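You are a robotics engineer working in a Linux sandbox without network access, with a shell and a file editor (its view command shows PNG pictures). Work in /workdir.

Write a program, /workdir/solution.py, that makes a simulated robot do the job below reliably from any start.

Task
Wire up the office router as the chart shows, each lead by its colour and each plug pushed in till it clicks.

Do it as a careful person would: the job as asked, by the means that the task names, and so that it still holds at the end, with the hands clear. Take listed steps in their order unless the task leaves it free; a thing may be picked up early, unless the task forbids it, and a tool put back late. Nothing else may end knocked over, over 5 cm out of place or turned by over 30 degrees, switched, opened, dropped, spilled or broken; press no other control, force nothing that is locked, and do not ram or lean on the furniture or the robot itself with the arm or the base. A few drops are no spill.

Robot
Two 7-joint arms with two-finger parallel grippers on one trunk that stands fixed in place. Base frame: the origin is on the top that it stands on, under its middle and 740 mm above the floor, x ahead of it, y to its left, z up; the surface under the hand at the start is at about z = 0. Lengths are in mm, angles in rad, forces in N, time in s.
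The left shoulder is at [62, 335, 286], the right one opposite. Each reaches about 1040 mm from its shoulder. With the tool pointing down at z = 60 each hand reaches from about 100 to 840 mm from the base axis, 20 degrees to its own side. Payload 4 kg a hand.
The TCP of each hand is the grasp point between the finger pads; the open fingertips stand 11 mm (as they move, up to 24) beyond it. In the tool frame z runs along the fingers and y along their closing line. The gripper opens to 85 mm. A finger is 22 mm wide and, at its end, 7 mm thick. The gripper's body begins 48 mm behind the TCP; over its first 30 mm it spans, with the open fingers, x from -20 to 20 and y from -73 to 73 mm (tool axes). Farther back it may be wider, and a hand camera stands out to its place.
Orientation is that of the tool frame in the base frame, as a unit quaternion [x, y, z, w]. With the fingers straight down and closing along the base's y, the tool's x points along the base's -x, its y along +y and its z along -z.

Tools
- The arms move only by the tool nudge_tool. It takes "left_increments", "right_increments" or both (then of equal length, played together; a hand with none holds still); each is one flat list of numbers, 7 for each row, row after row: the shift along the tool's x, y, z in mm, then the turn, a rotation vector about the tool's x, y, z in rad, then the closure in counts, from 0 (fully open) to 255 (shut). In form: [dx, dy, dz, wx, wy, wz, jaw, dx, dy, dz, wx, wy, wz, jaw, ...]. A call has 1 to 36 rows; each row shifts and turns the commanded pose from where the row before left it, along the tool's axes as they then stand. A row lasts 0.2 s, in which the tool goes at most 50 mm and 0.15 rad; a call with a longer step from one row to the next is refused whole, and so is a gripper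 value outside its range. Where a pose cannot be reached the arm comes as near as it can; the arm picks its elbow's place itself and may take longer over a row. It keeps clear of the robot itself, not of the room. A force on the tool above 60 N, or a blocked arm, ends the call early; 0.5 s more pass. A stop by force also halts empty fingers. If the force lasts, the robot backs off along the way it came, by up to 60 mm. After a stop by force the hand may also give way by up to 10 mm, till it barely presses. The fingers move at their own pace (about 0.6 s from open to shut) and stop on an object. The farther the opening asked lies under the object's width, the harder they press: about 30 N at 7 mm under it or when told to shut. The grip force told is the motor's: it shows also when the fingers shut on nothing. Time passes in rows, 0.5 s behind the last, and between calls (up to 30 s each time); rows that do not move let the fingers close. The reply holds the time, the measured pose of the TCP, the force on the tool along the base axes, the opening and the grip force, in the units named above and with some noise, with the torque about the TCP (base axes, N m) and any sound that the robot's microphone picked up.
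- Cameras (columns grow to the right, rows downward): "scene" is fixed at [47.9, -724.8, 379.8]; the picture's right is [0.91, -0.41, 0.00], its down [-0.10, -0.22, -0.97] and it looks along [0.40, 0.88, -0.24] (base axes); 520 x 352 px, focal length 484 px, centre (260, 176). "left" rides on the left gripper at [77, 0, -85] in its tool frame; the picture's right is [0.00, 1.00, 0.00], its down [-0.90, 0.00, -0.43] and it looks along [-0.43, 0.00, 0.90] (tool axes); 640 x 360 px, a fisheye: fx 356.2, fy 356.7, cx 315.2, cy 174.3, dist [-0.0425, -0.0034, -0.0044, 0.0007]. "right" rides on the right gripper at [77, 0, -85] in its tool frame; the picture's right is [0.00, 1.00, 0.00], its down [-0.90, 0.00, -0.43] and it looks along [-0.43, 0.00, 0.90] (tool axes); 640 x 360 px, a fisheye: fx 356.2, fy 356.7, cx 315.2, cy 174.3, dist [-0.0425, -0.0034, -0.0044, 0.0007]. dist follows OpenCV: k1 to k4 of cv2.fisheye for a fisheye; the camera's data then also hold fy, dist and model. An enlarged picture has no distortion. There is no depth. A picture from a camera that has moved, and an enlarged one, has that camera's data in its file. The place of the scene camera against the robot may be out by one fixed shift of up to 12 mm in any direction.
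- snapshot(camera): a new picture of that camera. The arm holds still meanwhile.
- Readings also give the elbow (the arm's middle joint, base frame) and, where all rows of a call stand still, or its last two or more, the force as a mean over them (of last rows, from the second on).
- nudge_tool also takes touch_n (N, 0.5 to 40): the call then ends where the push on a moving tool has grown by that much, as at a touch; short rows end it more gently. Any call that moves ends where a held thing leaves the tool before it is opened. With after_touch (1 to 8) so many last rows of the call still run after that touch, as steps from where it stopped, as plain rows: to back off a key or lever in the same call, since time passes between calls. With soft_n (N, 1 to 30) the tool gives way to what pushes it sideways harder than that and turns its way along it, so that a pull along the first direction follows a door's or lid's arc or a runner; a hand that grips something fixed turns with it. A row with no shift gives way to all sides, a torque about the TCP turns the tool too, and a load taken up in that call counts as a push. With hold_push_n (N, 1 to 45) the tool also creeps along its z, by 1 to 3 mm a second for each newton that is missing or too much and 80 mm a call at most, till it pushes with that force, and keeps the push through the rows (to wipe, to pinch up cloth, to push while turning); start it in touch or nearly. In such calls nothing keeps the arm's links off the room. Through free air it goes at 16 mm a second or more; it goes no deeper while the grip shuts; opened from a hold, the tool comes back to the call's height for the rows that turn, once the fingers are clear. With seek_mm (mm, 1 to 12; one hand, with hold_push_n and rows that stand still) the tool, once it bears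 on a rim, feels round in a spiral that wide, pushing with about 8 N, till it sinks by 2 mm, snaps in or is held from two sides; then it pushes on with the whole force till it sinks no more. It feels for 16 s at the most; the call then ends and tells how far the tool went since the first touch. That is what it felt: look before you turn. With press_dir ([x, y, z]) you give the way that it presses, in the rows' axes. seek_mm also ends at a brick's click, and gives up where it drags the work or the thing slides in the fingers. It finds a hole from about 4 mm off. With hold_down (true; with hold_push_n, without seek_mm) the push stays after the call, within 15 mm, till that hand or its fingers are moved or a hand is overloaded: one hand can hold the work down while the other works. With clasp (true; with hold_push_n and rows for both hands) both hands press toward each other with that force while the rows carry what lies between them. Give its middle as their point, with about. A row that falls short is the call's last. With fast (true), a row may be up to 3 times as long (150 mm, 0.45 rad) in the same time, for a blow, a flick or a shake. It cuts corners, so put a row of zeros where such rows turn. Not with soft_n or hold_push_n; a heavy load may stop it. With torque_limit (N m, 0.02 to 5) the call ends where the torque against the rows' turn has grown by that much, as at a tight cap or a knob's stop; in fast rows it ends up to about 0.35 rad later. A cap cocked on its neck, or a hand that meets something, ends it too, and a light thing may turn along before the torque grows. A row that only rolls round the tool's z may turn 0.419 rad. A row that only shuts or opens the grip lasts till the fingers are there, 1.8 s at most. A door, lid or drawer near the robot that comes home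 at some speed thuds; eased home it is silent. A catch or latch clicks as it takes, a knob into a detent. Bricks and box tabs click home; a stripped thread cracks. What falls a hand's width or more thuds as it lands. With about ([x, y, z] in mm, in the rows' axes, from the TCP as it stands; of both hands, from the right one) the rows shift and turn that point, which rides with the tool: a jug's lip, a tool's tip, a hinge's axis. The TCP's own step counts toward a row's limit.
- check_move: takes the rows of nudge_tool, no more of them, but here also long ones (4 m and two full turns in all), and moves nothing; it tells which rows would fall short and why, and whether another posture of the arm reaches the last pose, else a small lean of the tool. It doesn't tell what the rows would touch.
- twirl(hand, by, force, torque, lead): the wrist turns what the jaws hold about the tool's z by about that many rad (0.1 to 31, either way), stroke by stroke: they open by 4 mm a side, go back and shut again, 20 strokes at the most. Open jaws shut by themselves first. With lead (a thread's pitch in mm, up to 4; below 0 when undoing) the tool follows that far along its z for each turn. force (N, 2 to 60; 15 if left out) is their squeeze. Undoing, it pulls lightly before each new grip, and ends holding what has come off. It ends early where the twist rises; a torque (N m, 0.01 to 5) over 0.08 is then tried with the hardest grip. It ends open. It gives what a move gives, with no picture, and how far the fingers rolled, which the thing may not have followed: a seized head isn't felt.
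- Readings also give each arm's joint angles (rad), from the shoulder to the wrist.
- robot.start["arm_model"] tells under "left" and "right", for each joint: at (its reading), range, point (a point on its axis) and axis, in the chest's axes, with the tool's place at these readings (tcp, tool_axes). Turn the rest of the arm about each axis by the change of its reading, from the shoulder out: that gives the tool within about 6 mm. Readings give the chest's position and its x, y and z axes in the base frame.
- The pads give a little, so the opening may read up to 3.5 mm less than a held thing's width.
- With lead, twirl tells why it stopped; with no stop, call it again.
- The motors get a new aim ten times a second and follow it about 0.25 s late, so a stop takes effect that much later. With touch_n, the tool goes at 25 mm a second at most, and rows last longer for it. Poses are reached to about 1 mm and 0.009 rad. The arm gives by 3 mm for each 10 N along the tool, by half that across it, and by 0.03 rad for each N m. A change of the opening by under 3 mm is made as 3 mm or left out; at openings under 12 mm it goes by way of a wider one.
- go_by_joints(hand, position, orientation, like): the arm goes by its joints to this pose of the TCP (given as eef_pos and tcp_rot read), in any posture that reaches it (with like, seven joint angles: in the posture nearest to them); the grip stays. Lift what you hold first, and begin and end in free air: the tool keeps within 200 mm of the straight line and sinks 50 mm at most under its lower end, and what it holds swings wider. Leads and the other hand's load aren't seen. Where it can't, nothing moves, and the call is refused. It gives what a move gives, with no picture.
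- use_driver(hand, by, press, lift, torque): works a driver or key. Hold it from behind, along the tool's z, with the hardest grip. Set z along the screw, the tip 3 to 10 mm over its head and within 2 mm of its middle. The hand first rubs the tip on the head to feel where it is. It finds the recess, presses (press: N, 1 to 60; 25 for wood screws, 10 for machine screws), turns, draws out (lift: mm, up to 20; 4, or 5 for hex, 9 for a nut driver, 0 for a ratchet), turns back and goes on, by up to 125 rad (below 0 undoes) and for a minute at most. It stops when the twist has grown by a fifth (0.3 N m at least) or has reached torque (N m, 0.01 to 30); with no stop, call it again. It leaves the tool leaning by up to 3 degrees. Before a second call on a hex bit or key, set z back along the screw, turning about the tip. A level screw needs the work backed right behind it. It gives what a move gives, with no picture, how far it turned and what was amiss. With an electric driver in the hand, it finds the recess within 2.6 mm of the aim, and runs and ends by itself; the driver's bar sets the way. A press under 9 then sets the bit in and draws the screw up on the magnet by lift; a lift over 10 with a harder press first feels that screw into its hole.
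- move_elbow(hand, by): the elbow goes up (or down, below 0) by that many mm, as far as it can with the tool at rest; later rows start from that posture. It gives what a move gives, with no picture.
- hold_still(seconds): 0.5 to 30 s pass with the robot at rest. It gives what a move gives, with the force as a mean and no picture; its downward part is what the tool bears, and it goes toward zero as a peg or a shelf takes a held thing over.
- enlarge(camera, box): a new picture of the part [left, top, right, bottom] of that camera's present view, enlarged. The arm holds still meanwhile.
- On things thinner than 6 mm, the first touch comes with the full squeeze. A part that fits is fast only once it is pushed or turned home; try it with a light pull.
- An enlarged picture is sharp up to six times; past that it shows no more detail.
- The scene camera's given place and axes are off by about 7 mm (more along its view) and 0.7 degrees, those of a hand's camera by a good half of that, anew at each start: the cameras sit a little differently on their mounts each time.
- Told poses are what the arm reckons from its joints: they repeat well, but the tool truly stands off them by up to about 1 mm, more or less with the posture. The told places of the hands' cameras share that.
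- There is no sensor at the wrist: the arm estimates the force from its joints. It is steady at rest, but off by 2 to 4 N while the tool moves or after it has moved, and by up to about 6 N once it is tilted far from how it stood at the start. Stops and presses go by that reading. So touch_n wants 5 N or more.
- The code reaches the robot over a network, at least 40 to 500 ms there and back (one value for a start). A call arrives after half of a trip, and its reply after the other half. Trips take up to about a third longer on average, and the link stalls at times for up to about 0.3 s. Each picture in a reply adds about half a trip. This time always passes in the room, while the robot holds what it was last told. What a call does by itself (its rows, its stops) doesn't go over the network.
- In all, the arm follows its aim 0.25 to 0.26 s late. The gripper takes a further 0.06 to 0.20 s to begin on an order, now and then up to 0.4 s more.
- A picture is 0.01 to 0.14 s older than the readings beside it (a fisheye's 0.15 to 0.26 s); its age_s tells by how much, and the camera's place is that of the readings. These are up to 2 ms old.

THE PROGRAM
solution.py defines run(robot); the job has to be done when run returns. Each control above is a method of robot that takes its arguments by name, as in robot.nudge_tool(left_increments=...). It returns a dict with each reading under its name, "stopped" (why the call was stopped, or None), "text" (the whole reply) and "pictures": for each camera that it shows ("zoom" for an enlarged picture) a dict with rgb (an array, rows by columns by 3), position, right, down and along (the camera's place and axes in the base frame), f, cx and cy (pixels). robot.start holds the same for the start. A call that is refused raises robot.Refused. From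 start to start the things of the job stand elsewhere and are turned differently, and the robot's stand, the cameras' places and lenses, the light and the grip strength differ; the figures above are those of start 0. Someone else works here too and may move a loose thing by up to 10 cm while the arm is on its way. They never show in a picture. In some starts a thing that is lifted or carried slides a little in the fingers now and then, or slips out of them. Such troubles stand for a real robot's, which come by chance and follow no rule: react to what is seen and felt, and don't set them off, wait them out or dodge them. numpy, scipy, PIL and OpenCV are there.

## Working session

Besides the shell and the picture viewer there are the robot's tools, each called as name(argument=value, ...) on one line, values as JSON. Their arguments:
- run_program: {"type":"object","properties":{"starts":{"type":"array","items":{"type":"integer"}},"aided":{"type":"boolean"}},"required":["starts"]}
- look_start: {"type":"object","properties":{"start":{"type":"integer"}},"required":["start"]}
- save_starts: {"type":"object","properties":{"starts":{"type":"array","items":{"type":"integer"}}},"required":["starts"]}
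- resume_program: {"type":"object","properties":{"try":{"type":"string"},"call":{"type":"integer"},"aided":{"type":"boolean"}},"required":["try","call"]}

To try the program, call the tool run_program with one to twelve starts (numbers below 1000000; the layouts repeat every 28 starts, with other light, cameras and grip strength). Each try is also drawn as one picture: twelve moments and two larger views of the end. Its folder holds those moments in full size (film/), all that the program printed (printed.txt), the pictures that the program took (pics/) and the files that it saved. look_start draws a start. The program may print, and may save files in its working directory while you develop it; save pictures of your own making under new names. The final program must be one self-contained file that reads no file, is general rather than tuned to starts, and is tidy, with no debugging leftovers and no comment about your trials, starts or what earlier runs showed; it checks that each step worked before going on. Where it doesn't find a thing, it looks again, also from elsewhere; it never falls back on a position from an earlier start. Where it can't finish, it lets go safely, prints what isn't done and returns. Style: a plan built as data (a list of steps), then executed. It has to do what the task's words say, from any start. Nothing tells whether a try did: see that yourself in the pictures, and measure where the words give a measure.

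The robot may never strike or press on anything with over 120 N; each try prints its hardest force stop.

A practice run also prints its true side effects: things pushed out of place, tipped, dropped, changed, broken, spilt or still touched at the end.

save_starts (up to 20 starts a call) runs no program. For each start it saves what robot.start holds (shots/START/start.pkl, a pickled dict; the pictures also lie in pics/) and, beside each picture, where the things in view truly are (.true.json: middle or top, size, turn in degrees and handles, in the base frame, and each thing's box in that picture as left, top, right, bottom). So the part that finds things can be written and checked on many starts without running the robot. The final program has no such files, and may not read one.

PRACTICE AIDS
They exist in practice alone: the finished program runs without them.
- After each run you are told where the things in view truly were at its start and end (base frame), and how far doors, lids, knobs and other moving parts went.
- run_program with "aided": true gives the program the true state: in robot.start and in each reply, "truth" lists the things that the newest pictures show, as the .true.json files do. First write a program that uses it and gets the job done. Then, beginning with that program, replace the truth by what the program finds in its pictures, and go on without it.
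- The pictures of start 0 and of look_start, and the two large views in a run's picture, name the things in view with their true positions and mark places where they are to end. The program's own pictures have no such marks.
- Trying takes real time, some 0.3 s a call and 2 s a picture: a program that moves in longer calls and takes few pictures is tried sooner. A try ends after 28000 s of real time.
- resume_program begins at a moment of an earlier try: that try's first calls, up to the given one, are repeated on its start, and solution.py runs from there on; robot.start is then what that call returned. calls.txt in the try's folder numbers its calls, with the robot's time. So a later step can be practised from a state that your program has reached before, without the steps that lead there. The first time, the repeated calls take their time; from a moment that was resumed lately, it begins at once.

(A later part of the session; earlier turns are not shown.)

```bash
cd /workdir && ls && ls runs | tail -20 && cat src/a_geom.py
```

```text
Z7.pkl
ba.py
base.py
cal.py
exp1.py
geo.py
mont.py
pics
runs
sheet.py
shots
solution.py
src
start0
t1.py
t2.py
t3.py
t4.py
v
xs.pkl
002_start1
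004_start0
005_start0
005_start18
005_start3
006_start0
007_start0
008_start0
009_start0
009_start7
import cv2
import numpy as np
from scipy.optimize import least_squares, minimize
from scipy.spatial.transform import Rotation

UP = np.array([0.0, 0.0, 1.0])
rad = np.radians


def heading(yaw):
    return np.array([np.cos(yaw), np.sin(yaw), 0.0])


def wrap(angle):
    return (angle + np.pi) % (2 * np.pi) - np.pi


def attitude(yaw=0.0, tilt=0.0, roll=0.0):
    """Tool axes: fingers down, camera at the rear, fingertips swung ahead by tilt."""
    return Rotation.from_euler("ZXY", [yaw, roll, -tilt]).as_matrix() @ np.diag([-1.0, 1.0, -1.0])


def sample(image, uv):
    """Bilinear values of a float image at the points uv (..., 2)."""
    flat = np.asarray(uv, np.float32).reshape(-1, 2)
    grid = np.resize(flat, (-(-len(flat) // 1024), 1024, 2))
    got = cv2.remap(image, grid, None, cv2.INTER_LINEAR, borderMode=cv2.BORDER_REPLICATE)
    return got.reshape(-1, *image.shape[2:])[:len(flat)].reshape(*uv.shape[:-1], *image.shape[2:])


def blur(image, sigma):
    return cv2.GaussianBlur(image, (0, 0), sigma)


class View:
    """A picture with its camera's place; the rows of axes are right, down and along."""

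    def __init__(self, data, position, axes):
        self.data, self.position, self.axes = data, np.asarray(position, float), np.asarray(axes, float)
        self.rgb = data["rgb"].astype(np.float32)
        self.focal = np.array([data["f"], data.get("fy", data["f"])])
        self.centre = np.array([data["cx"], data["cy"]]) - 0.5
        self.dist = data.get("dist")

    def _stretch(self, angle):
        a = angle * angle
        return 1 + a * (self.dist[0] + a * (self.dist[1] + a * (self.dist[2] + a * self.dist[3])))

    def project(self, points):
        q = (points - self.position) @ self.axes.T
        if self.dist is None:
            return self.centre + self.focal * q[..., :2] / np.maximum(q[..., 2:], 1e-3)
        off = np.maximum(np.hypot(q[..., :1], q[..., 1:2]), 1e-9)
        angle = np.arctan2(off, q[..., 2:])
        return self.centre + self.focal * q[..., :2] * angle * self._stretch(angle) / off

    def sees(self, points, margin=2):
        uv = self.project(points)
        return ((uv > margin) & (uv < np.array(self.rgb.shape[1::-1]) - 1 - margin)).all(-1)

    def at_height(self, point, z):
        """Where the line of sight through a point meets the level z."""
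        return self.position + (point - self.position) * (z - self.position[2]) / (point[2] - self.position[2])


MOUNT_PLACE = np.array([76.8, 0.0, -84.5])
MOUNT_AXES = np.array([[0, 1, 0], [-0.9026, 0, -0.4305], [-0.4305, 0, 0.9026]])


def mount(error):
    """A hand camera's place and axes in the tool frame, given its six mounting errors."""
    return MOUNT_PLACE + error[:3] @ MOUNT_AXES, Rotation.from_rotvec(error[3:]).as_matrix().T @ MOUNT_AXES


def edge_points(image, uv, normals, reach):
    """The steepest rise of the image along each normal, and how steep it is."""
    steps = np.linspace(-reach, reach, 41)
    line = uv[:, None] + steps[:, None] * normals[:, None]
    rise = sample(image, line + normals[:, None]) - sample(image, line - normals[:, None])
    peak = rise.max(1)
    weight = np.clip(rise - 0.5 * peak[:, None], 0, None) + 1e-9
    return uv + normals * ((weight * steps).sum(1) / weight.sum(1))[:, None], peak


def pad_outline(gap):
    """Points on the open finger pads' outline in the tool frame, its direction and its outer side."""
    g, tip = gap / 2, 11.3
    edges = [([-11, g, tip - 6], [-11, g, tip - 35], [0, -1, 0], 24),
             ([-6, g, tip], [6, g, tip], [0, -1, 0], 12),
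             ([10.07, g + 1, tip - 2.1], [10.07, g + 6, tip - 2.1], [0, 0, 1], 12),
             ([11, g + 8, tip - 4], [11, g + 8, tip - 9], [0, 1, 0], 6)]
    rows = [np.array([point, np.subtract(b, a), out]) * [1, side, 1]
            for side in (1, -1) for a, b, out, n in edges for point in np.linspace(a, b, n)]
    return np.moveaxis(np.array(rows), 1, 0)


def fit_mount(data, gap):
    """The camera's mounting errors from the outline of its own fingers, and the share of it that fits."""
    points, along, outward = pad_outline(gap)
    view = View(data, *mount(np.zeros(6)))
    uv = view.project(points)
    normals = (view.project(points + 0.01 * along) - uv)[:, ::-1] * [1, -1]
    normals *= np.sign(((view.project(points + 0.1 * outward) - uv) * normals).sum(1))[:, None]
    normals /= np.linalg.norm(normals, axis=1)[:, None]
    grey = view.rgb.mean(2)
    soft = np.log(blur(grey, 1.5) + 15)
    shifts = np.mgrid[-13:13.1:0.8, -13:13.1:0.8, -22:22.1:2].reshape(3, -1).T
    tried = view.project(points[::2] - (shifts @ MOUNT_AXES)[:, None])
    contrast = sample(soft, tried + 3 * normals[::2]) - sample(soft, tried - 3 * normals[::2])
    error = np.r_[shifts[np.clip(contrast, -0.3, 0.5).mean(1).argmax()], 0, 0, 0]

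    def outline(e):
        view.position, view.axes = mount(e)
        return view.project(points)

    for reach in (5, 3, 3):
        found, strength = edge_points(blur(grey, 0.6), outline(error), normals, reach)
        good = (strength > 6) & view.sees(points)

        def misfit(e):
            return np.r_[((outline(e) - found) * normals).sum(1)[good] / 0.4, e / [5, 5, 8, 0.005, 0.005, 0.005]]

        error = least_squares(misfit, error, loss="cauchy", x_scale=[1, 1, 1, 0.01, 0.01, 0.01]).x
    return error, (np.abs(misfit(error)[:-6]) < 1.5).sum() / len(points)
```

```bash
cd /workdir && cat src/b_dev.py src/c_hand.py src/z_dbg.py exp1.py
```

```text
SOCKET_Z = 36.0
LABEL_WIDTH = {"12 V": 24.8, "LINE": 27.5, "WAN": 28.8, "LAN": 24.5, "LAN 1": 33.9, "LAN 2": 33.9}
# Each device's front: its width and height, the width of its printed name, the grey levels of
# face, socket rim and print, and how far each socket lies to the left of the middle.
DEVICES = {
    "OUTLET": dict(width=104, height=64, name=64.8, greys=(1.0, 0.75, 0.0), sockets={"12 V": 23, "LINE": -23}),
    "ROUTER": dict(width=200, height=64, name=68.3, greys=(0.1, 0.8, 1.0),
                   sockets={"12 V": 68, "WAN": 25, "LAN 1": -25, "LAN 2": -68}),
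    "WI-FI": dict(width=80, height=120, name=40.1, greys=(1.0, 0.75, 0.0), sockets={"LAN": 0}),
    "PHONE": dict(width=120, height=90, name=56.9, greys=(0.4, 0.8, 1.0), sockets={"LAN": 30}),
}
FRONT_TOP, FRONT_BOTTOM = 60, 5


def lettering(text, width, height):
    """Bold capitals that fill a box of that many pixels."""
    glyphs = []
    for letter in text:
        canvas = np.zeros((140, 140), np.uint8)
        cv2.putText(canvas, letter, (20, 110), cv2.FONT_HERSHEY_SIMPLEX, 4, 255, 19)
        x, _, w, _ = cv2.boundingRect(canvas)
        w = 12 if letter == " " else w
        wide = {"I": 20, "-": 36, "1": 66, "2": 66, "L": 70, "E": 76, "F": 70, "T": 80, "P": 78, "W": 130, " ": 24}
        glyphs += [cv2.resize(canvas[12:116, x:x + w], (wide.get(letter, 90), 104)), np.zeros((104, 11), np.uint8)]
    word = np.hstack(glyphs[:-1]).astype(np.float32) / 255
    return cv2.resize(word, (round(width), round(height)), interpolation=cv2.INTER_AREA)


def draw_front(name, scale):
    """What a device's front looks like from ahead, in pixels of 1 / scale mm."""
    device, fine = DEVICES[name], 8
    face, rim, ink = device["greys"]
    half = device["width"] // 2 - 4
    left, up = np.meshgrid(half - (np.arange(2 * half * fine) + 0.5) / fine,
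                           FRONT_TOP - (np.arange((FRONT_TOP - FRONT_BOTTOM) * fine) + 0.5) / fine)
    image = np.full(left.shape, face, np.float32)
    words = [(name, 0, 14.4, device["name"], 11.5)]
    for label, at in device["sockets"].items():
        words.append((label, at, 51.8, LABEL_WIDTH[label], 8.6))
        dy, dz = np.abs(left - at), np.abs(up - SOCKET_Z)
        outside = np.hypot(dy, dz) - 3.3 if label == "12 V" else np.maximum(dy - 6.4, dz - 4.5)
        image[outside < 0.65] = rim
        image[outside < 0] = 0
    for text, at, z, width, height in words:
        word = lettering(text, width * fine, height * fine)
        row, col = round((FRONT_TOP - z - height / 2) * fine), round((half - at - width / 2) * fine)
        image[row:row + word.shape[0], col:col + word.shape[1]] += word * (ink - face)
    return cv2.resize(image, None, fx=scale / fine, fy=scale / fine, interpolation=cv2.INTER_AREA)


def front_grid(pose, shape, scale):
    """The base-frame points of a front's pixels; pose is x, y and yaw of its middle."""
    rows, cols = np.indices(shape)
    left, z = (shape[1] / 2 - cols - 0.5) / scale, FRONT_TOP - (rows + 0.5) / scale
    return np.array([pose[0], pose[1], 0]) + left[..., None] * heading(pose[2] + np.pi / 2) + z[..., None] * UP


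def detail(image, scale):
    return blur(image, 0.5 * scale) - blur(image, 4.0 * scale)


def likeness(a, b):
    a, b = a - a.mean(), b - b.mean()
    return float((a * b).sum() / np.sqrt((a * a).sum() * (b * b).sum() + 1e-9))


def find_devices(view, names):
    """Search a picture for the devices' fronts: name -> (likeness, pose)."""
    grey, slack, reach = view.rgb.mean(2), 8, 330
    templates = {name: blur(detail(draw_front(name, 1), 1), 0.8) for name in names}
    best = {}
    for yaw in rad([0, -8, 8]):
        for x in np.arange(view.position[0] + 80, view.position[0] + 270, 10):
            grid = front_grid((x, view.position[1], yaw), (FRONT_TOP - FRONT_BOTTOM + 2 * slack, 2 * reach), 1) + slack * UP
            strip = blur(detail(sample(grey, view.project(grid)), 1), 0.5)
            for name, template in templates.items():
                _, score, _, (col, row) = cv2.minMaxLoc(cv2.matchTemplate(strip, template, cv2.TM_CCOEFF_NORMED))
                if score > best.get(name, (0,))[0]:
                    h, w = template.shape
                    middle = grid[row:row + h, col:col + w].mean((0, 1))
                    best[name] = score, np.r_[view.at_height(middle, (FRONT_TOP + FRONT_BOTTOM) / 2)[:2], yaw]
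    found = {}
    for name, (_, pose) in best.items():
        template = detail(draw_front(name, 2), 2)

        def unlike(p):
            return -likeness(detail(sample(grey, view.project(front_grid(p, template.shape, 2))), 2), template)

        fit = minimize(unlike, pose, method="Nelder-Mead",
                       options=dict(initial_simplex=pose + np.diag([1, 1, 0.05, 0])[:, :3], xatol=0.02, fatol=1e-4))
        found[name] = -fit.fun, fit.x
    return found
SHOULDER = np.array([62.0, 335.0, 286.0])
WRIST_BEHIND = 310.0


class Hand:
    """One arm: keeps the pose it was last told to take, and its camera's true mount."""

    def __init__(self, robot, side):
        self.robot, self.side, self.sign = robot, side, 1 if side == "left" else -1
        self.jaw, self.mount_error = 0, np.zeros(6)
        self._read(robot.start)
        self.aim, self.aim_axes = self.place, self.axes

    def _read(self, reply):
        self.place = np.array(reply[self.side + "_eef_pos"], float)
        self.axes = Rotation.from_quat(reply[self.side + "_tcp_rot"]).as_matrix()
        self.force = np.array(reply.get(self.side + "_mean force", reply[self.side + "_wrist_force"]), float)
        self.gap = reply[self.side + "_finger_gap"]
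        self.heard = str(reply.get("heard") or "")

    def rows(self, stations, step=40.0, turn=0.12):
        """Straight runs through the stations (place, axes), as rows of increments."""
        rows, place, axes = [], self.aim, self.aim_axes
        for goal, goal_axes in stations:
            spin = Rotation.from_matrix(axes.T @ goal_axes).as_rotvec()
            n = max(1, int(np.ceil(max(np.linalg.norm(goal - place) / step, np.linalg.norm(spin) / turn))))
            for i in range(n):
                now = axes @ Rotation.from_rotvec(spin * i / n).as_matrix()
                rows.append([*(now.T @ (goal - place) / n), *(spin / n), self.jaw])
            place, axes = goal, goal_axes
        return rows

    def move(self, place=None, axes=None, opening=None, step=40.0, turn=0.12, rest=0, **options):
        """Go straight to a pose; False if the arm was stopped or fell short."""
        place = self.aim if place is None else np.array(place, float)
        axes = self.aim_axes if axes is None else axes
        if opening is not None:
            self.jaw = int(round(255 * (1 - opening / 85.0)))
        rows = self.rows([(place, axes)], step, turn) + [[0] * 6 + [self.jaw]] * rest
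        for first in range(0, len(rows), 36):
            flat = [float(v) for row in rows[first:first + 36] for v in row]
            reply = self.robot.nudge_tool(**{self.side + "_increments": flat}, **options)
            self._read(reply)
            if reply["stopped"] or "out of reach" in reply["text"]:
                log('   stop', self.side, place, self.place, self.force, reply["stopped"], [l for l in reply["text"].split('\n') if 'out of reach' in l])
                self.aim = self.place
                if not np.allclose(axes, self.aim_axes) or not reply["stopped"]:
                    self.aim_axes = self.axes
                return False
        self.aim, self.aim_axes = place, axes
        return True

    def settle(self, across, tolerance=0.35):
        """Trim the arm's own error along the given directions."""
        goal = self.aim
        for _ in range(4):
            error = across.T @ across @ (goal - self.place)
            if np.linalg.norm(error) < tolerance:
                break
            self.aim = goal - 0.8 * error
            self.move(goal)

    def picture(self, box=None):
        if box is None:
            reply = self.robot.snapshot(camera=self.side)
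        else:
            reply = self.robot.enlarge(camera=self.side, box=[int(v) for v in box])
        self.truth = reply.get('truth')
        return reply["pictures"][self.side if box is None else "zoom"]

    def look(self, box=None, tag=''):
        """A picture with the camera's true place; the tool's axes come finer from it than from the readings."""
        data = self.picture(box)
        self.axes = np.array([data["right"], data["down"], data["along"]]).T @ MOUNT_AXES
        place, axes = mount(self.mount_error)
        keep(dict(tag=tag, side=self.side, data=data, place=self.place, axes=self.axes, err=self.mount_error, gap=self.gap, truth=self.truth))
        return View(data, self.place + self.axes @ place, axes @ self.axes.T)

    def box_round(self, point, size):
        """The square of the camera's picture that holds a point in its middle."""
        place, axes = mount(self.mount_error)
        view = View(self.robot.start["pictures"][self.side], self.place + self.axes @ place, axes @ self.axes.T)
        u, v = np.clip(view.project(np.asarray(point, float)), size / 2, np.array(view.rgb.shape[1::-1]) - size / 2)
        return [u - size / 2, v - size / 2, u + size / 2, v + size / 2]

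    def strain(self, place, axes):
        """How far the wrist would be outside its easy range from the shoulder; below 0 is inside."""
        span = np.linalg.norm(place - WRIST_BEHIND * axes[:, 2] - SHOULDER * [1, self.sign, 1])
        return max(252 - span, span - 700)
import pickle, atexit
np.set_printoptions(precision=1, suppress=True, linewidth=220)
KEPT = []
def keep(e): KEPT.append(e)
def log(*a): print(*a)
def dump(): pickle.dump(KEPT, open('out.pkl', 'wb'))
CHART = [("black", ("OUTLET", "12 V"), ("ROUTER", "12 V")), ("yellow", ("OUTLET", "LINE"), ("ROUTER", "WAN")),
         ("blue", ("ROUTER", "LAN 1"), ("WI-FI", "LAN")), ("red", ("ROUTER", "LAN 2"), ("PHONE", "LAN"))]
def park(h):
    h.move([h.aim[0], h.aim[1], max(h.aim[2], 200)])
    h.move([280, h.sign * 480, 450], attitude(h.sign * rad(45)))
def run(robot):
    try: work(robot)
    finally: dump()
def tp(h, colour):
    return [(np.array(t['centre'], float), rad(t['yaw'] + 90), t['tilt']) for t in h.truth if t['name'] == colour + ' plug']
def work(robot):
    L, R = Hand(robot, 'left'), Hand(robot, 'right')
    dev = {}
    R.move([280, -480, 450], attitude(rad(-45)))
    for h in (L, R):
        h.move([270, h.sign * 80, 200], attitude(0, rad(-25)), rest=1)
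        h.mount_error, q = fit_mount(h.picture([140, 0, 500, 360]), h.gap); log(h.side, h.mount_error * [1, 1, 1, 57, 57, 57], q)
        dev[h.side] = {}
        for y in (200, 30, -180):
            h.move([380, h.sign * y, 150], attitude(0, rad(15)), rest=2)
            for k, v in find_devices(h.look(tag='dev'), DEVICES).items():
                if v[0] > dev[h.side].get(k, (.6,))[0]: dev[h.side][k] = v
        log(dev[h.side])
        park(h)
    active = None
    def use(h):
        nonlocal active
        if active is not None and active is not h: park(active)
        active = h
    def survey(h, y):
        use(h); h.move([h.aim[0], h.aim[1], max(h.aim[2], 130)]); h.move([340, y, 260], attitude(0, rad(-8)), opening=85, rest=1); h.look(tag='survey')
    for colour, *socks in CHART:
        pos = {}
        for s in 'left', 'right':
            for d, l in socks:
                if d in dev[s]:
                    p = dev[s][d][1]; pos[s, d, l] = np.array([p[0], p[1], SOCKET_Z]) + heading(p[2] + np.pi / 2) * DEVICES[d]['sockets'][l]
        h = L if colour in ('black', 'yellow') else R
        survey(h, 130 * h.sign)
        P = sorted(tp(h, colour), key=lambda t: -t[0][1])
        S = [pos[h.side, d, l] for d, l in socks]
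        order = (0, 1) if np.linalg.norm(S[0] - P[1][0]) < np.linalg.norm(S[1] - P[0][0]) else (1, 0)
        for n, k in enumerate(order):
            if n:
                survey(h, 130 * h.sign); P[k] = [t for t in tp(h, colour) if t[0][2] < 20][0]
            c, yaw, _ = P[k]; d, l = socks[k]
            tilt = rad(13) if d in ('WI-FI', 'PHONE') else 0
            A = attitude(yaw, tilt); a = heading(yaw)
            g = c * [1, 1, 0] - 2.5 * a + UP * (2.3 + 9 * np.sin(tilt)) - 24 * A[:, 2]
            if h.strain(g, A) > 0: h = L if h is R else R
            use(h); s = pos[h.side, d, l]
            log(colour, d, l, h.side, c, np.degrees(yaw), s)
            h.move([h.aim[0], h.aim[1], max(h.aim[2], 130)])
            h.move(g + 100 * UP, A, opening=25)
            h.move(g + 40 * UP - 25 * a, opening=50, rest=1); h.look(h.box_round(c, 220), tag='hover')
            c2 = min(tp(h, colour), key=lambda t: np.linalg.norm(t[0] - c))
            if np.linalg.norm(c2[0] - c) > 2:
                log('MOVED', c2); c, yaw, _ = c2; A = attitude(yaw, tilt); a = heading(yaw)
                g = c * [1, 1, 0] - 2.5 * a + UP * (2.3 + 9 * np.sin(tilt)) - 24 * A[:, 2]
            h.move(g + 25 * UP, A, opening=25); h.move(g, step=5, touch_n=8)
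            h.move(opening=0); h.look(h.box_round(c, 180), tag='grip')
            c, yaw, _ = min(tp(h, colour), key=lambda t: np.linalg.norm(t[0] - c))
            tip = h.axes.T @ (np.r_[c[:2], 6.5] + a * (23 if colour == 'black' else 25) - h.place); tip[1] = 0
            log('  grip', h.gap, tip, h.force)
            B = attitude(0, tilt); q = s - B @ tip; X = heading(0)
            h.move(h.aim + 50 * UP, step=20); h.move(q - 45 * X + 20 * UP, B, step=20, turn=.08); h.move(q - 45 * X, rest=1)
            h.look(h.box_round(h.place + B @ tip - 25 * X, 180), tag='held')
            log('  held', h.gap, h.force, [(t[0] - h.place - B @ tip + 24 * X, round(np.degrees(t[1])), t[2]) for t in tp(h, colour) if np.linalg.norm(t[0] - h.place) < 50])
            for dz in (0, 2, -2):
                h.move(q - 4 * X + dz * UP, step=15); h.move(q - 2 * X + dz * UP); h.settle(np.eye(3)[1:]); p0 = h.place - q; f0 = h.force
                h.move(q + 13 * X + dz * UP, step=3, touch_n=10); log('  peck', dz, p0, h.place - q, h.force, h.heard)
                if (h.place - q)[0] > 3: break
                h.move(h.place - 4 * X)
            else:
                log('FAILED'); h.move(opening=25); h.move(h.aim + 60 * UP); continue
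            for i in range(12):
                if h.heard or h.force[0] < -30: break
                h.move(h.aim + 3.5 * X + np.clip((h.force - f0) * [0, .25, .15], -1, 1)); log('    push', h.place - q, h.force, h.heard)
            home = h.place
            h.move(home); h.aim = h.place; h.move(home - 3 * X, rest=2); log('    pull', h.place - q, h.force, h.heard)
            h.move(h.aim + 2.5 * X); h.move(opening=23); h.move(h.aim + 50 * UP - 8 * X, step=20)
    survey(R, -130); survey(L, 130)
```

```bash
cd /workdir && ls runs/009_start0 runs/009_start0/film && cat runs/009_start0/printed.txt; cat sheet.py
```

```text
runs/009_start0:
calls.txt
film
film.png
out.pkl
pics
printed.txt
solution.py

runs/009_start0/film:
00_0s.png
01_17s.png
02_42s.png
03_58s.png
04_75s.png
05_91s.png
06_115s.png
07_137s.png
08_164s.png
09_193s.png
10_240s.png
11_276s.png
left [ 1.6  1.8 10.5  0.2 -0.   0.1] 0.75
{'OUTLET': (np.float64(0.8945284485816956), array([445.8, 269.4,  -0. ])), 'ROUTER': (np.float64(0.8522205352783203), array([445.3,  69.1,   0. ])), 'WI-FI': (np.float64(0.8630223274230957), array([ 444.6, -120.3,    0. ])), 'PHONE': (np.float64(0.879714846611023), array([ 444.7, -270.7,    0. ]))}
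right [ 0.6 -0.6 -4.5  0.1 -0.1  0.1] 0.8796296296296297
{'WI-FI': (np.float64(0.8508901000022888), array([ 444.6, -120. ,   -0. ])), 'PHONE': (np.float64(0.870738685131073), array([ 444.2, -270.7,    0. ])), 'ROUTER': (np.float64(0.8146336674690247), array([444.7,  69.3,   0. ])), 'OUTLET': (np.float64(0.8816602230072021), array([444.7, 269.1,  -0. ]))}
black ROUTER 12 V left [356.  61.   7.] -20.0 [445.2 137.1  36. ]
  grip 13.3 [-26.1   0.   19.3] [-0.7  0.1  1.4]
  held 13.3 [-0.6  0.   1.1] [(array([ 2.1,  0.4, -0.2]), 0, 90)]
   stop left [432.  137.1  55.3] [422.4 137.4  55.3] [-0.3  0.6  0.2] stopped in row 5 (left hand): the force on the tool changed by as much as was asked; the commanded pose now lies on the row's line, as far along as the tool got []
  peck 0 [-2.7  0.1  0.2] [3.4 0.3 0. ] [-0.3  0.6  0.2] 
    push [3.2 0.4 0. ] [-5.8  0.5  0.3] 
    push [3.6 0.4 0.1] [-11.1   1.    4.9] 
    push [4.2 0.6 0.2] [-14.4  -1.5   4.1] 
    push [5.2 0.6 0.3] [-16.5   0.7   3.4] 
    push [9.  0.5 0.3] [-17.2  -1.2   2.8] snap
    pull [ 8.4  0.5 -0.4] [ 4.4  0.1 -3.4] 
black OUTLET 12 V left [392. 165.   7.] -23.0 [445.8 292.4  36. ]
  grip 12.7 [-26.3   0.   20. ] [-1.1  1.   2.2]
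  held 13.3 [-0.2  0.8  1.7] [(array([0.8, 0.5, 0.1]), 0, 90)]
   stop left [432.5 292.4  56. ] [422.6 292.6  56.3] [1.  1.2 0.9] stopped in row 5 (left hand): the force on the tool changed by as much as was asked; the commanded pose now lies on the row's line, as far along as the tool got []
  peck 0 [-2.9 -0.3 -0.1] [3.1 0.2 0.3] [1.  1.2 0.9] 
    push [2.6 0.3 0.2] [-6.4 -0.7  3.4] 
    push [3.4 0.3 0.3] [-9.8 -0.3  4.5] 
    push [4.2 0.3 0.5] [-13.6  -0.4   3.5] 
    push [6.2 0.5 0.8] [-12.4  -0.7  -0.8] 
    push [9.2 0.3 0.6] [-17.3   1.5   5.6] snap
    pull [8.4 0.4 0. ] [ 4.  -0.2 -3.2] 
yellow OUTLET LINE left [337. 315.   7.] 3.0000000000000004 [445.8 246.4  36. ]
  grip 13.9 [-28.6   0.   20.2] [-0.9  0.7  2.4]
  held 13.9 [ 0.5 -0.3  1.6] [(array([-1.1, -0.1,  0.3]), 0, 90)]
  peck 0 [-2.8 -0.2  0.1] [6.6 0.  0.2] [-9.7  0.6  4.7] 
    push [8.1 0.2 0.3] [-15.3  -1.4   6.7] 
    push [12.3  0.3  0.1] [-12.7   0.4   2. ] snap
    pull [11.9  0.3 -0.3] [ 4.2 -0.3 -4.4] 
yellow ROUTER WAN left [340. 205.   7.] 3.0000000000000004 [445.3  94.1  36. ]
  grip 13.9 [-28.    0.   20.1] [-0.7  0.4  2.8]
  held 13.9 [-0.4 -0.1  2.1] [(array([-0.7,  1. ,  0.3]), 0, 91)]
   stop left [430.3  94.1  56.1] [424.9  94.5  55.9] [-2.6  0.7  1.2] stopped in row 5 (left hand): the force on the tool changed by as much as was asked; the commanded pose now lies on the row's line, as far along as the tool got []
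  peck 0 [-2.4 -0.1  0.2] [ 7.6  0.4 -0.2] [-2.6  0.7  1.2] 
    push [ 7.6  0.5 -0.2] [-6.9  1.5  3.1] 
    push [8.  0.5 0. ] [-11.9   1.    5.4] 
    push [8.8 0.4 0.1] [-16.2   1.    5. ] 
    push [12.8  0.3  0. ] [-15.6   0.2   1.4] snap
    pull [12.3  0.3 -0.4] [ 2.3 -0.3 -3.5] 
blue WI-FI LAN right [ 354. -145.    7.] -13.0 [ 444.6 -120.    36. ]
  grip 13.9 [-28.3   0.   29.3] [ 1.6  0.2 -1.4]
  held 13.9 [1.2 0.1 1.1] [(array([-1.2,  0. ,  1.1]), 0, 89)]
   stop right [ 423.4 -120.    58.2] [ 418.5 -120.5   58. ] [-0.4 -2.5  0.4] stopped in row 5 (right hand): the force on the tool changed by as much as was asked; the commanded pose now lies on the row's line, as far along as the tool got []
  peck 0 [-3.1  0.4 -0.4] [ 8.1 -0.5 -0.2] [-0.4 -2.5  0.4] 
    push [ 8.1 -0.3 -0.3] [-5.9 -2.   1.9] 
    push [ 8.8 -0.2  0. ] [-9.6 -1.1  2.2] 
    push [ 9.9 -0.6  0.1] [-13.9  -0.2   3.4] 
    push [13.8 -0.1  0.1] [-12.6  -0.9   1.1] snap
    pull [13.4 -0.1 -0.3] [ 4.  -2.8 -3.2] 
blue ROUTER LAN 1 right [388. -47.   7.] -21.0 [444.7  44.3  36. ]
  grip 13.9 [-27.4   0.   19.9] [ 0.6 -0.3 -0.4]
  held 13.9 [ 2.2 -2.4 -0.3] [(array([-1.4,  0.3,  0.1]), 0, 90)]
  peck 0 [-1.5 -0.1  0.3] [ 8.   0.4 -0. ] [-7.8 -2.4 -0.8] 
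    push [ 8.9  0.6 -0. ] [-12.4  -2.5   2.7] 
    push [9.7 0.6 0.1] [-16.2  -3.1   1.4] 
    push [13.7  0.6 -0.1] [-14.3  -1.4   1.2] snap
    pull [13.2  0.6 -0.5] [ 4.4  1.6 -4.1] 
red ROUTER LAN 2 right [405.   2.   7.] -6.000000000000001 [444.8   1.3  36. ]
  grip 13.9 [-27.2   0.   20.5] [ 1.1 -1.1 -1.4]
  held 13.9 [ 1.9 -1.3 -1.3] [(array([-0.7,  0.2,  0.1]), 0, 90)]
   stop right [430.6   1.3  56.5] [425.7   1.7  56.3] [ 0.6 -0.3 -1.2] stopped in row 5 (right hand): the force on the tool changed by as much as was asked; the commanded pose now lies on the row's line, as far along as the tool got []
  peck 0 [-1.2 -0.1  0. ] [ 8.1  0.4 -0.2] [ 0.6 -0.3 -1.2] 
    push [ 8.1  0.2 -0.1] [-4.1  0.3 -0.4] 
    push [8.3 0.2 0. ] [-9.  -0.2  1.1] 
    push [9.3 0.4 0.1] [-12.2  -1.7   2.4] 
    push [13.6  0.4  0.1] [-12.4  -0.3   2.1] snap
    pull [13.2  0.4 -0.2] [ 4.3  1.1 -5. ] 
red PHONE LAN right [ 393. -106.    7.] -11.0 [ 444.1 -240.7   36. ]
  grip 13.9 [-26.2   0.   28.8] [ 1.1 -1.7 -1.5]
  held 13.9 [1.  1.7 0.1] [(array([-3.5,  0.6, -6.4]), 0, 51)]
   stop right [ 425.1 -240.7   58.2] [ 419.  -241.    57.6] [-0.6  1.3 -1.4] stopped in row 5 (right hand): the force on the tool changed by as much as was asked; the commanded pose now lies on the row's line, as far along as the tool got []
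  peck 0 [-1.5  0.2  0.1] [ 6.9 -0.3 -0.6] [-0.6  1.3 -1.4] 
    push [ 7.1  0.2 -0.3] [-5.6  0.2  0.6] 
    push [ 7.6  0.3 -1.1] [-10.9   0.8   2.2] 
    push [10.7  0.2 -0.4] [-10.7  -0.9   2.6] 
    push [13.9  0.3 -0.3] [-13.4  -0.6   2.8] 
    push [14.2  0.2 -0.2] [-17.1   0.5   2.6] 
    push [14.4  0.1 -0.2] [-22.9   0.3   4.8] 
    push [14.7  0.1 -0. ] [-28.    1.    4.4] 
    push [14.9  0.1  0.1] [-33.1   0.9   6.3] 
    pull [13.   0.1  0.9] [-1.5  0.9 -1.5] 
import sys, pickle, cv2, numpy as np
def sheet(ims, cols, w, path='v/a.png', gamma=.6, rot=True):
    o = []
    for t, im in ims:
        im = (255*(im/255.)**gamma).astype(np.uint8)
        if rot: im = im[::-1, ::-1]
        h = int(im.shape[0]*w/im.shape[1]); im = cv2.resize(im, (w, h), interpolation=cv2.INTER_AREA)
        cv2.putText(im, str(t), (4, 18), 0, .6, (255, 0, 255), 2); o.append(im)
    rows = []
    for i in range(0, len(o), cols):
        r = o[i:i+cols]; H = max(x.shape[0] for x in r)
        r = [np.pad(x, ((0, H-x.shape[0]), (0, 0), (0, 0))) for x in r]; r += [r[0]*0]*(cols-len(r))
        rows.append(np.hstack(r))
    cv2.imwrite(path, np.vstack(rows)[:, :, ::-1])
```

```bash
cd /workdir && cat runs/009_start7/printed.txt
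```

```text
left [-0.3  0.3 -0.7  0.   0.2  0.2] 0.8611111111111112
{'OUTLET': (np.float64(0.8798604607582092), array([444.1, 219. ,   0. ])), 'ROUTER': (np.float64(0.8216539025306702), array([443.7,  19.3,   0. ])), 'WI-FI': (np.float64(0.856124997138977), array([ 442.9, -170.3,    0. ])), 'PHONE': (np.float64(0.8320657014846802), array([ 443.5, -320.1,    0. ]))}
right [-1.2  4.9 -1.8 -0.3  0.2  0.5] 0.8518518518518519
{'ROUTER': (np.float64(0.8137600421905518), array([445.7,  21.1,  -0. ])), 'WI-FI': (np.float64(0.829867959022522), array([ 446.8, -169. ,    0. ])), 'PHONE': (np.float64(0.8323835730552673), array([ 446.4, -319.7,   -0. ])), 'OUTLET': (np.float64(0.8466871380805969), array([445.6, 221.7,   0. ]))}
black ROUTER 12 V left [385.   2.   7.] -1.0 [443.5  87.3  36. ]
  grip 13.2 [-25.8   0.   19.3] [-1.2 -0.6  1.5]
  held 12.8 [-1.4 -0.8  1.8] [(array([ 0.9,  0.3, -0. ]), 0, 90)]
   stop left [430.7  87.3  55.3] [424.2  87.2  55.1] [ 0.3  0.3 -0.6] stopped in row 5 (left hand): the force on the tool changed by as much as was asked; the commanded pose now lies on the row's line, as far along as the tool got []
  peck 0 [-2.7 -0.2 -0.3] [ 6.5 -0.1 -0.2] [ 0.3  0.3 -0.6] 
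    push [ 6.   0.  -0.3] [-5.3  0.1  2.3] 
    push [ 6.5 -0.1 -0.1] [-9.4  1.3  1. ] 
    push [7.6 0.1 0. ] [-13.6   0.4   4.3] 
    push [12.3 -0.1  0. ] [-12.6   0.2   3.6] snap
    pull [11.7  0.1 -0.4] [ 4.9 -0.8 -3.8] 
black OUTLET 12 V left [394.  57.   7.] -26.0 [444.1 242.   36. ]
  grip 13.2 [-26.2   0.   20.2] [0.3 0.1 1.6]
  held 13.2 [-1.7 -0.7  2.3] [(array([1. , 0.6, 0.4]), 0, 90)]
   stop left [430.9 242.   56.2] [423.  242.3  56.5] [-2.8  0.5  0.4] stopped in row 5 (left hand): the force on the tool changed by as much as was asked; the commanded pose now lies on the row's line, as far along as the tool got []
  peck 0 [-2.7 -0.7 -0.4] [5.1 0.3 0.3] [-2.8  0.5  0.4] 
    push [5.  0.4 0.2] [-8.1  0.9  4.5] 
    push [5.4 0.4 0.4] [-13.   -0.5   3.9] 
    push [6.2 0.4 0.2] [-16.5  -0.2   5.2] 
    push [10.2  0.5  0.3] [-15.8   1.    5.4] snap
    pull [9.8 0.5 0. ] [ 1.4 -0.1 -1.8] 
yellow OUTLET LINE left [385. 263.   7.] 14.999999999999998 [444.1 196.   36. ]
   stop left [382.6 262.4  26.3] [383.9 261.4  31. ] [-2.1 -1.   5.4] stopped in row 5 (left hand): the force on the tool changed by as much as was asked; the commanded pose now lies on the row's line, as far along as the tool got []
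  grip 14.0 [-26.    0.   25.2] [-1.6 -1.2  4.5]
  held 14.0 [-1.2  0.7  0.6] [(array([-1.3,  0.3,  1. ]), 0, 90)]
  peck 0 [-3.3  0.3 -0.6] [ 8.2  0.3 -0. ] [-7.7 -1.5  3.4] 
    push [ 9.1  0.2 -0. ] [-11.    0.5   4.6] 
    push [10.   0.3  0.4] [-16.5  -0.5   4.6] 
    push [14.6  0.2  0.2] [-14.3   0.5   4.7] snap
    pull [13.7  0.3 -0.3] [ 3.3 -1.1 -2.4] 
yellow ROUTER WAN left [420. 159.   7.] 23.0 [443.6  44.3  36. ]
   stop left [417.7 158.   26.3] [417.4 158.8  33.9] [-2.  -1.1  0.9] stopped in row 5 (left hand): the force on the tool changed by as much as was asked; the commanded pose now lies on the row's line, as far along as the tool got []
  grip 14.0 [-27.1   0.   27.3] [-2.  -1.1  0.9]
  held 14.0 [-0.4 -1.   0.9] [(array([-0.4,  0.6,  0.6]), 1, 90)]
  peck 0 [-1.6  0.7 -0.8] [8.5 0.3 0. ] [-8.8  0.7  3.4] 
    push [ 9.8 -0.1  0.3] [-12.6   1.9   5.3] 
    push [10.7  0.1  0.2] [-17.5   1.1   5.6] 
    push [15.6  0.2  0.1] [-13.3  -0.1   3.1] snap
    pull [15.1  0.4 -0.1] [ 0.5 -3.2 -0.9] 
blue WI-FI LAN right [ 390. -360.    7.] 10.0 [ 446.8 -169.    36. ]
  grip 14.0 [-27.2   0.   28.9] [1.1 0.1 0.6]
  held 14.0 [ 0.9 -1.   0.4] [(array([-0.1,  0.8, -0.2]), 1, 90)]
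   stop right [ 426.8 -169.    58. ] [ 419.1 -170.3   57.7] [ 1.  -0.6 -0.3] stopped in row 5 (right hand): the force on the tool changed by as much as was asked; the commanded pose now lies on the row's line, as far along as the tool got []
  peck 0 [-2.5  0.  -0. ] [ 5.3 -1.3 -0.3] [ 1.  -0.6 -0.3] 
    push [ 5.3 -1.2 -0.1] [-5.4 -1.3  2.2] 
    push [ 5.8 -1.3  0.1] [-10.6  -0.4   2.5] 
    push [ 6.8 -1.3  0.2] [-14.5  -0.9   3.2] 
    push [10.9 -1.   0.2] [-12.1  -0.5   2.3] snap
    pull [10.5 -0.9 -0.2] [ 4.3 -1.9 -4.7] 
blue ROUTER LAN 1 right [ 370. -245.    7.] -55.0 [445.7  -3.9  36. ]
  grip 14.0 [-28.7   0.   20.7] [ 1.3 -0.2  1.1]
  held 14.0 [ 0.2 -0.6  1.9] [(array([-1.6,  0.5,  0.7]), 0, 90)]
   stop right [430.   -3.9  56.7] [417.7  -4.3  56.4] [0.2 0.1 0.6] stopped in row 4 (right hand): the force on the tool changed by as much as was asked; the commanded pose now lies on the row's line, as far along as the tool got []
  peck 0 [-1.7  0.1  0.3] [ 0.7 -0.4 -0.3] [0.2 0.1 0.6] 
   stop right [430.   -3.9  58.7] [423.   -4.9  57.5] [-1.6 -1.3 -0.9] stopped in row 5 (right hand): the force on the tool changed by as much as was asked; the commanded pose now lies on the row's line, as far along as the tool got []
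  peck 2 [-2.5  0.1  2.3] [ 6.  -1.   0.8] [-1.6 -1.3 -0.9] 
    push [ 6.2 -0.9  0.9] [-6.2 -2.5  0. ] 
    push [ 6.4 -1.   1. ] [-11.   -3.3   1.5] 
    push [ 7.  -0.8  1.4] [-16.9  -3.6   2.6] 
    push [ 7.2 -1.2  1.1] [-20.9  -2.5   3. ] 
    push [ 7.5 -1.2  1.3] [-24.5  -2.6   2.4] 
    push [ 9.2 -1.1  1.2] [-27.8  -1.7   2.9] 
    push [16.2 -1.3  0.7] [-23.5  -0.2  -1.3] snap
    pull [15.9 -1.2  0.3] [ 1.9 -1.1 -5.8] 
red ROUTER LAN 2 right [400. -27.   7.] -34.0 [445.7 -46.9  36. ]
   stop right [397.9 -25.6  26.3] [397.2 -24.4  51.8] [-3.2 -1.2  4.3] stopped in row 3 (right hand): the force on the tool changed by as much as was asked; the commanded pose now lies on the row's line, as far along as the tool got []
  grip 0.0 [-28.7   0.   44.4] [-0.2 -0.5  1.6]
  held 0.0 [ 1.6 -0.3  0.4] []
  peck 0 [-0.5 -0.3 -0.1] [14.3  0.1  0. ] [ 0.2 -0.7  0.9] 
    push [16.4  0.7 -0.2] [-1.6 -0.2  2.2] 
    push [16.5  0.7 -0.1] [-7.3 -1.2  3.5] 
    push [16.6  0.7 -0.1] [-14.   -1.5   5.3] 
    push [16.8  0.8  0. ] [-18.9  -2.6   5.8] 
    push [16.9  0.7  0.1] [-23.8  -2.8   6.8] 
    push [16.8  0.9  0.4] [-28.8  -3.1   6.1] 
    push [17.   0.9  0.5] [-33.8  -3.    5.4] 
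    pull [16.4  0.6  0.8] [ 0.4 -0.2  0.9] 
red PHONE LAN right [401. -27.   7.] -34.0 [ 446.5 -289.7   36. ]
   stop right [394.5 -22.6  27.7] [394.9 -15.4  57.4] [-2.  -0.4  5.6] stopped in row 3 (right hand): the force on the tool changed by as much as was asked; the commanded pose now lies on the row's line, as far along as the tool got []
  grip 0.0 [-23.6   0.   56.7] [0.1 0.6 3.2]
  held 0.0 [-0.4 -0.4  0.7] []
  peck 0 [ 0.8 -0.1  0.7] [15.8  0.5  0.2] [0.5 0.  0.2] 
    push [19.8  0.5  0.5] [0.8 0.6 0.3] 
    push [21.5  0.9  0.1] [-2.4  0.8  0.8] 
    push [21.7  1.   0.2] [-7.3  1.1  1.7] 
    push [21.8  1.   0.3] [-14.    0.4   4.5] 
    push [22.   1.1  0.5] [-19.4  -0.8   5. ] 
    push [22.3  1.1  0.6] [-24.6  -0.1   5.1] 
    push [22.5  1.1  0.7] [-30.4  -0.9   8.1] 
    pull [21.6  1.5  0.1] [-1.1 -0.3 -1.5] 
```

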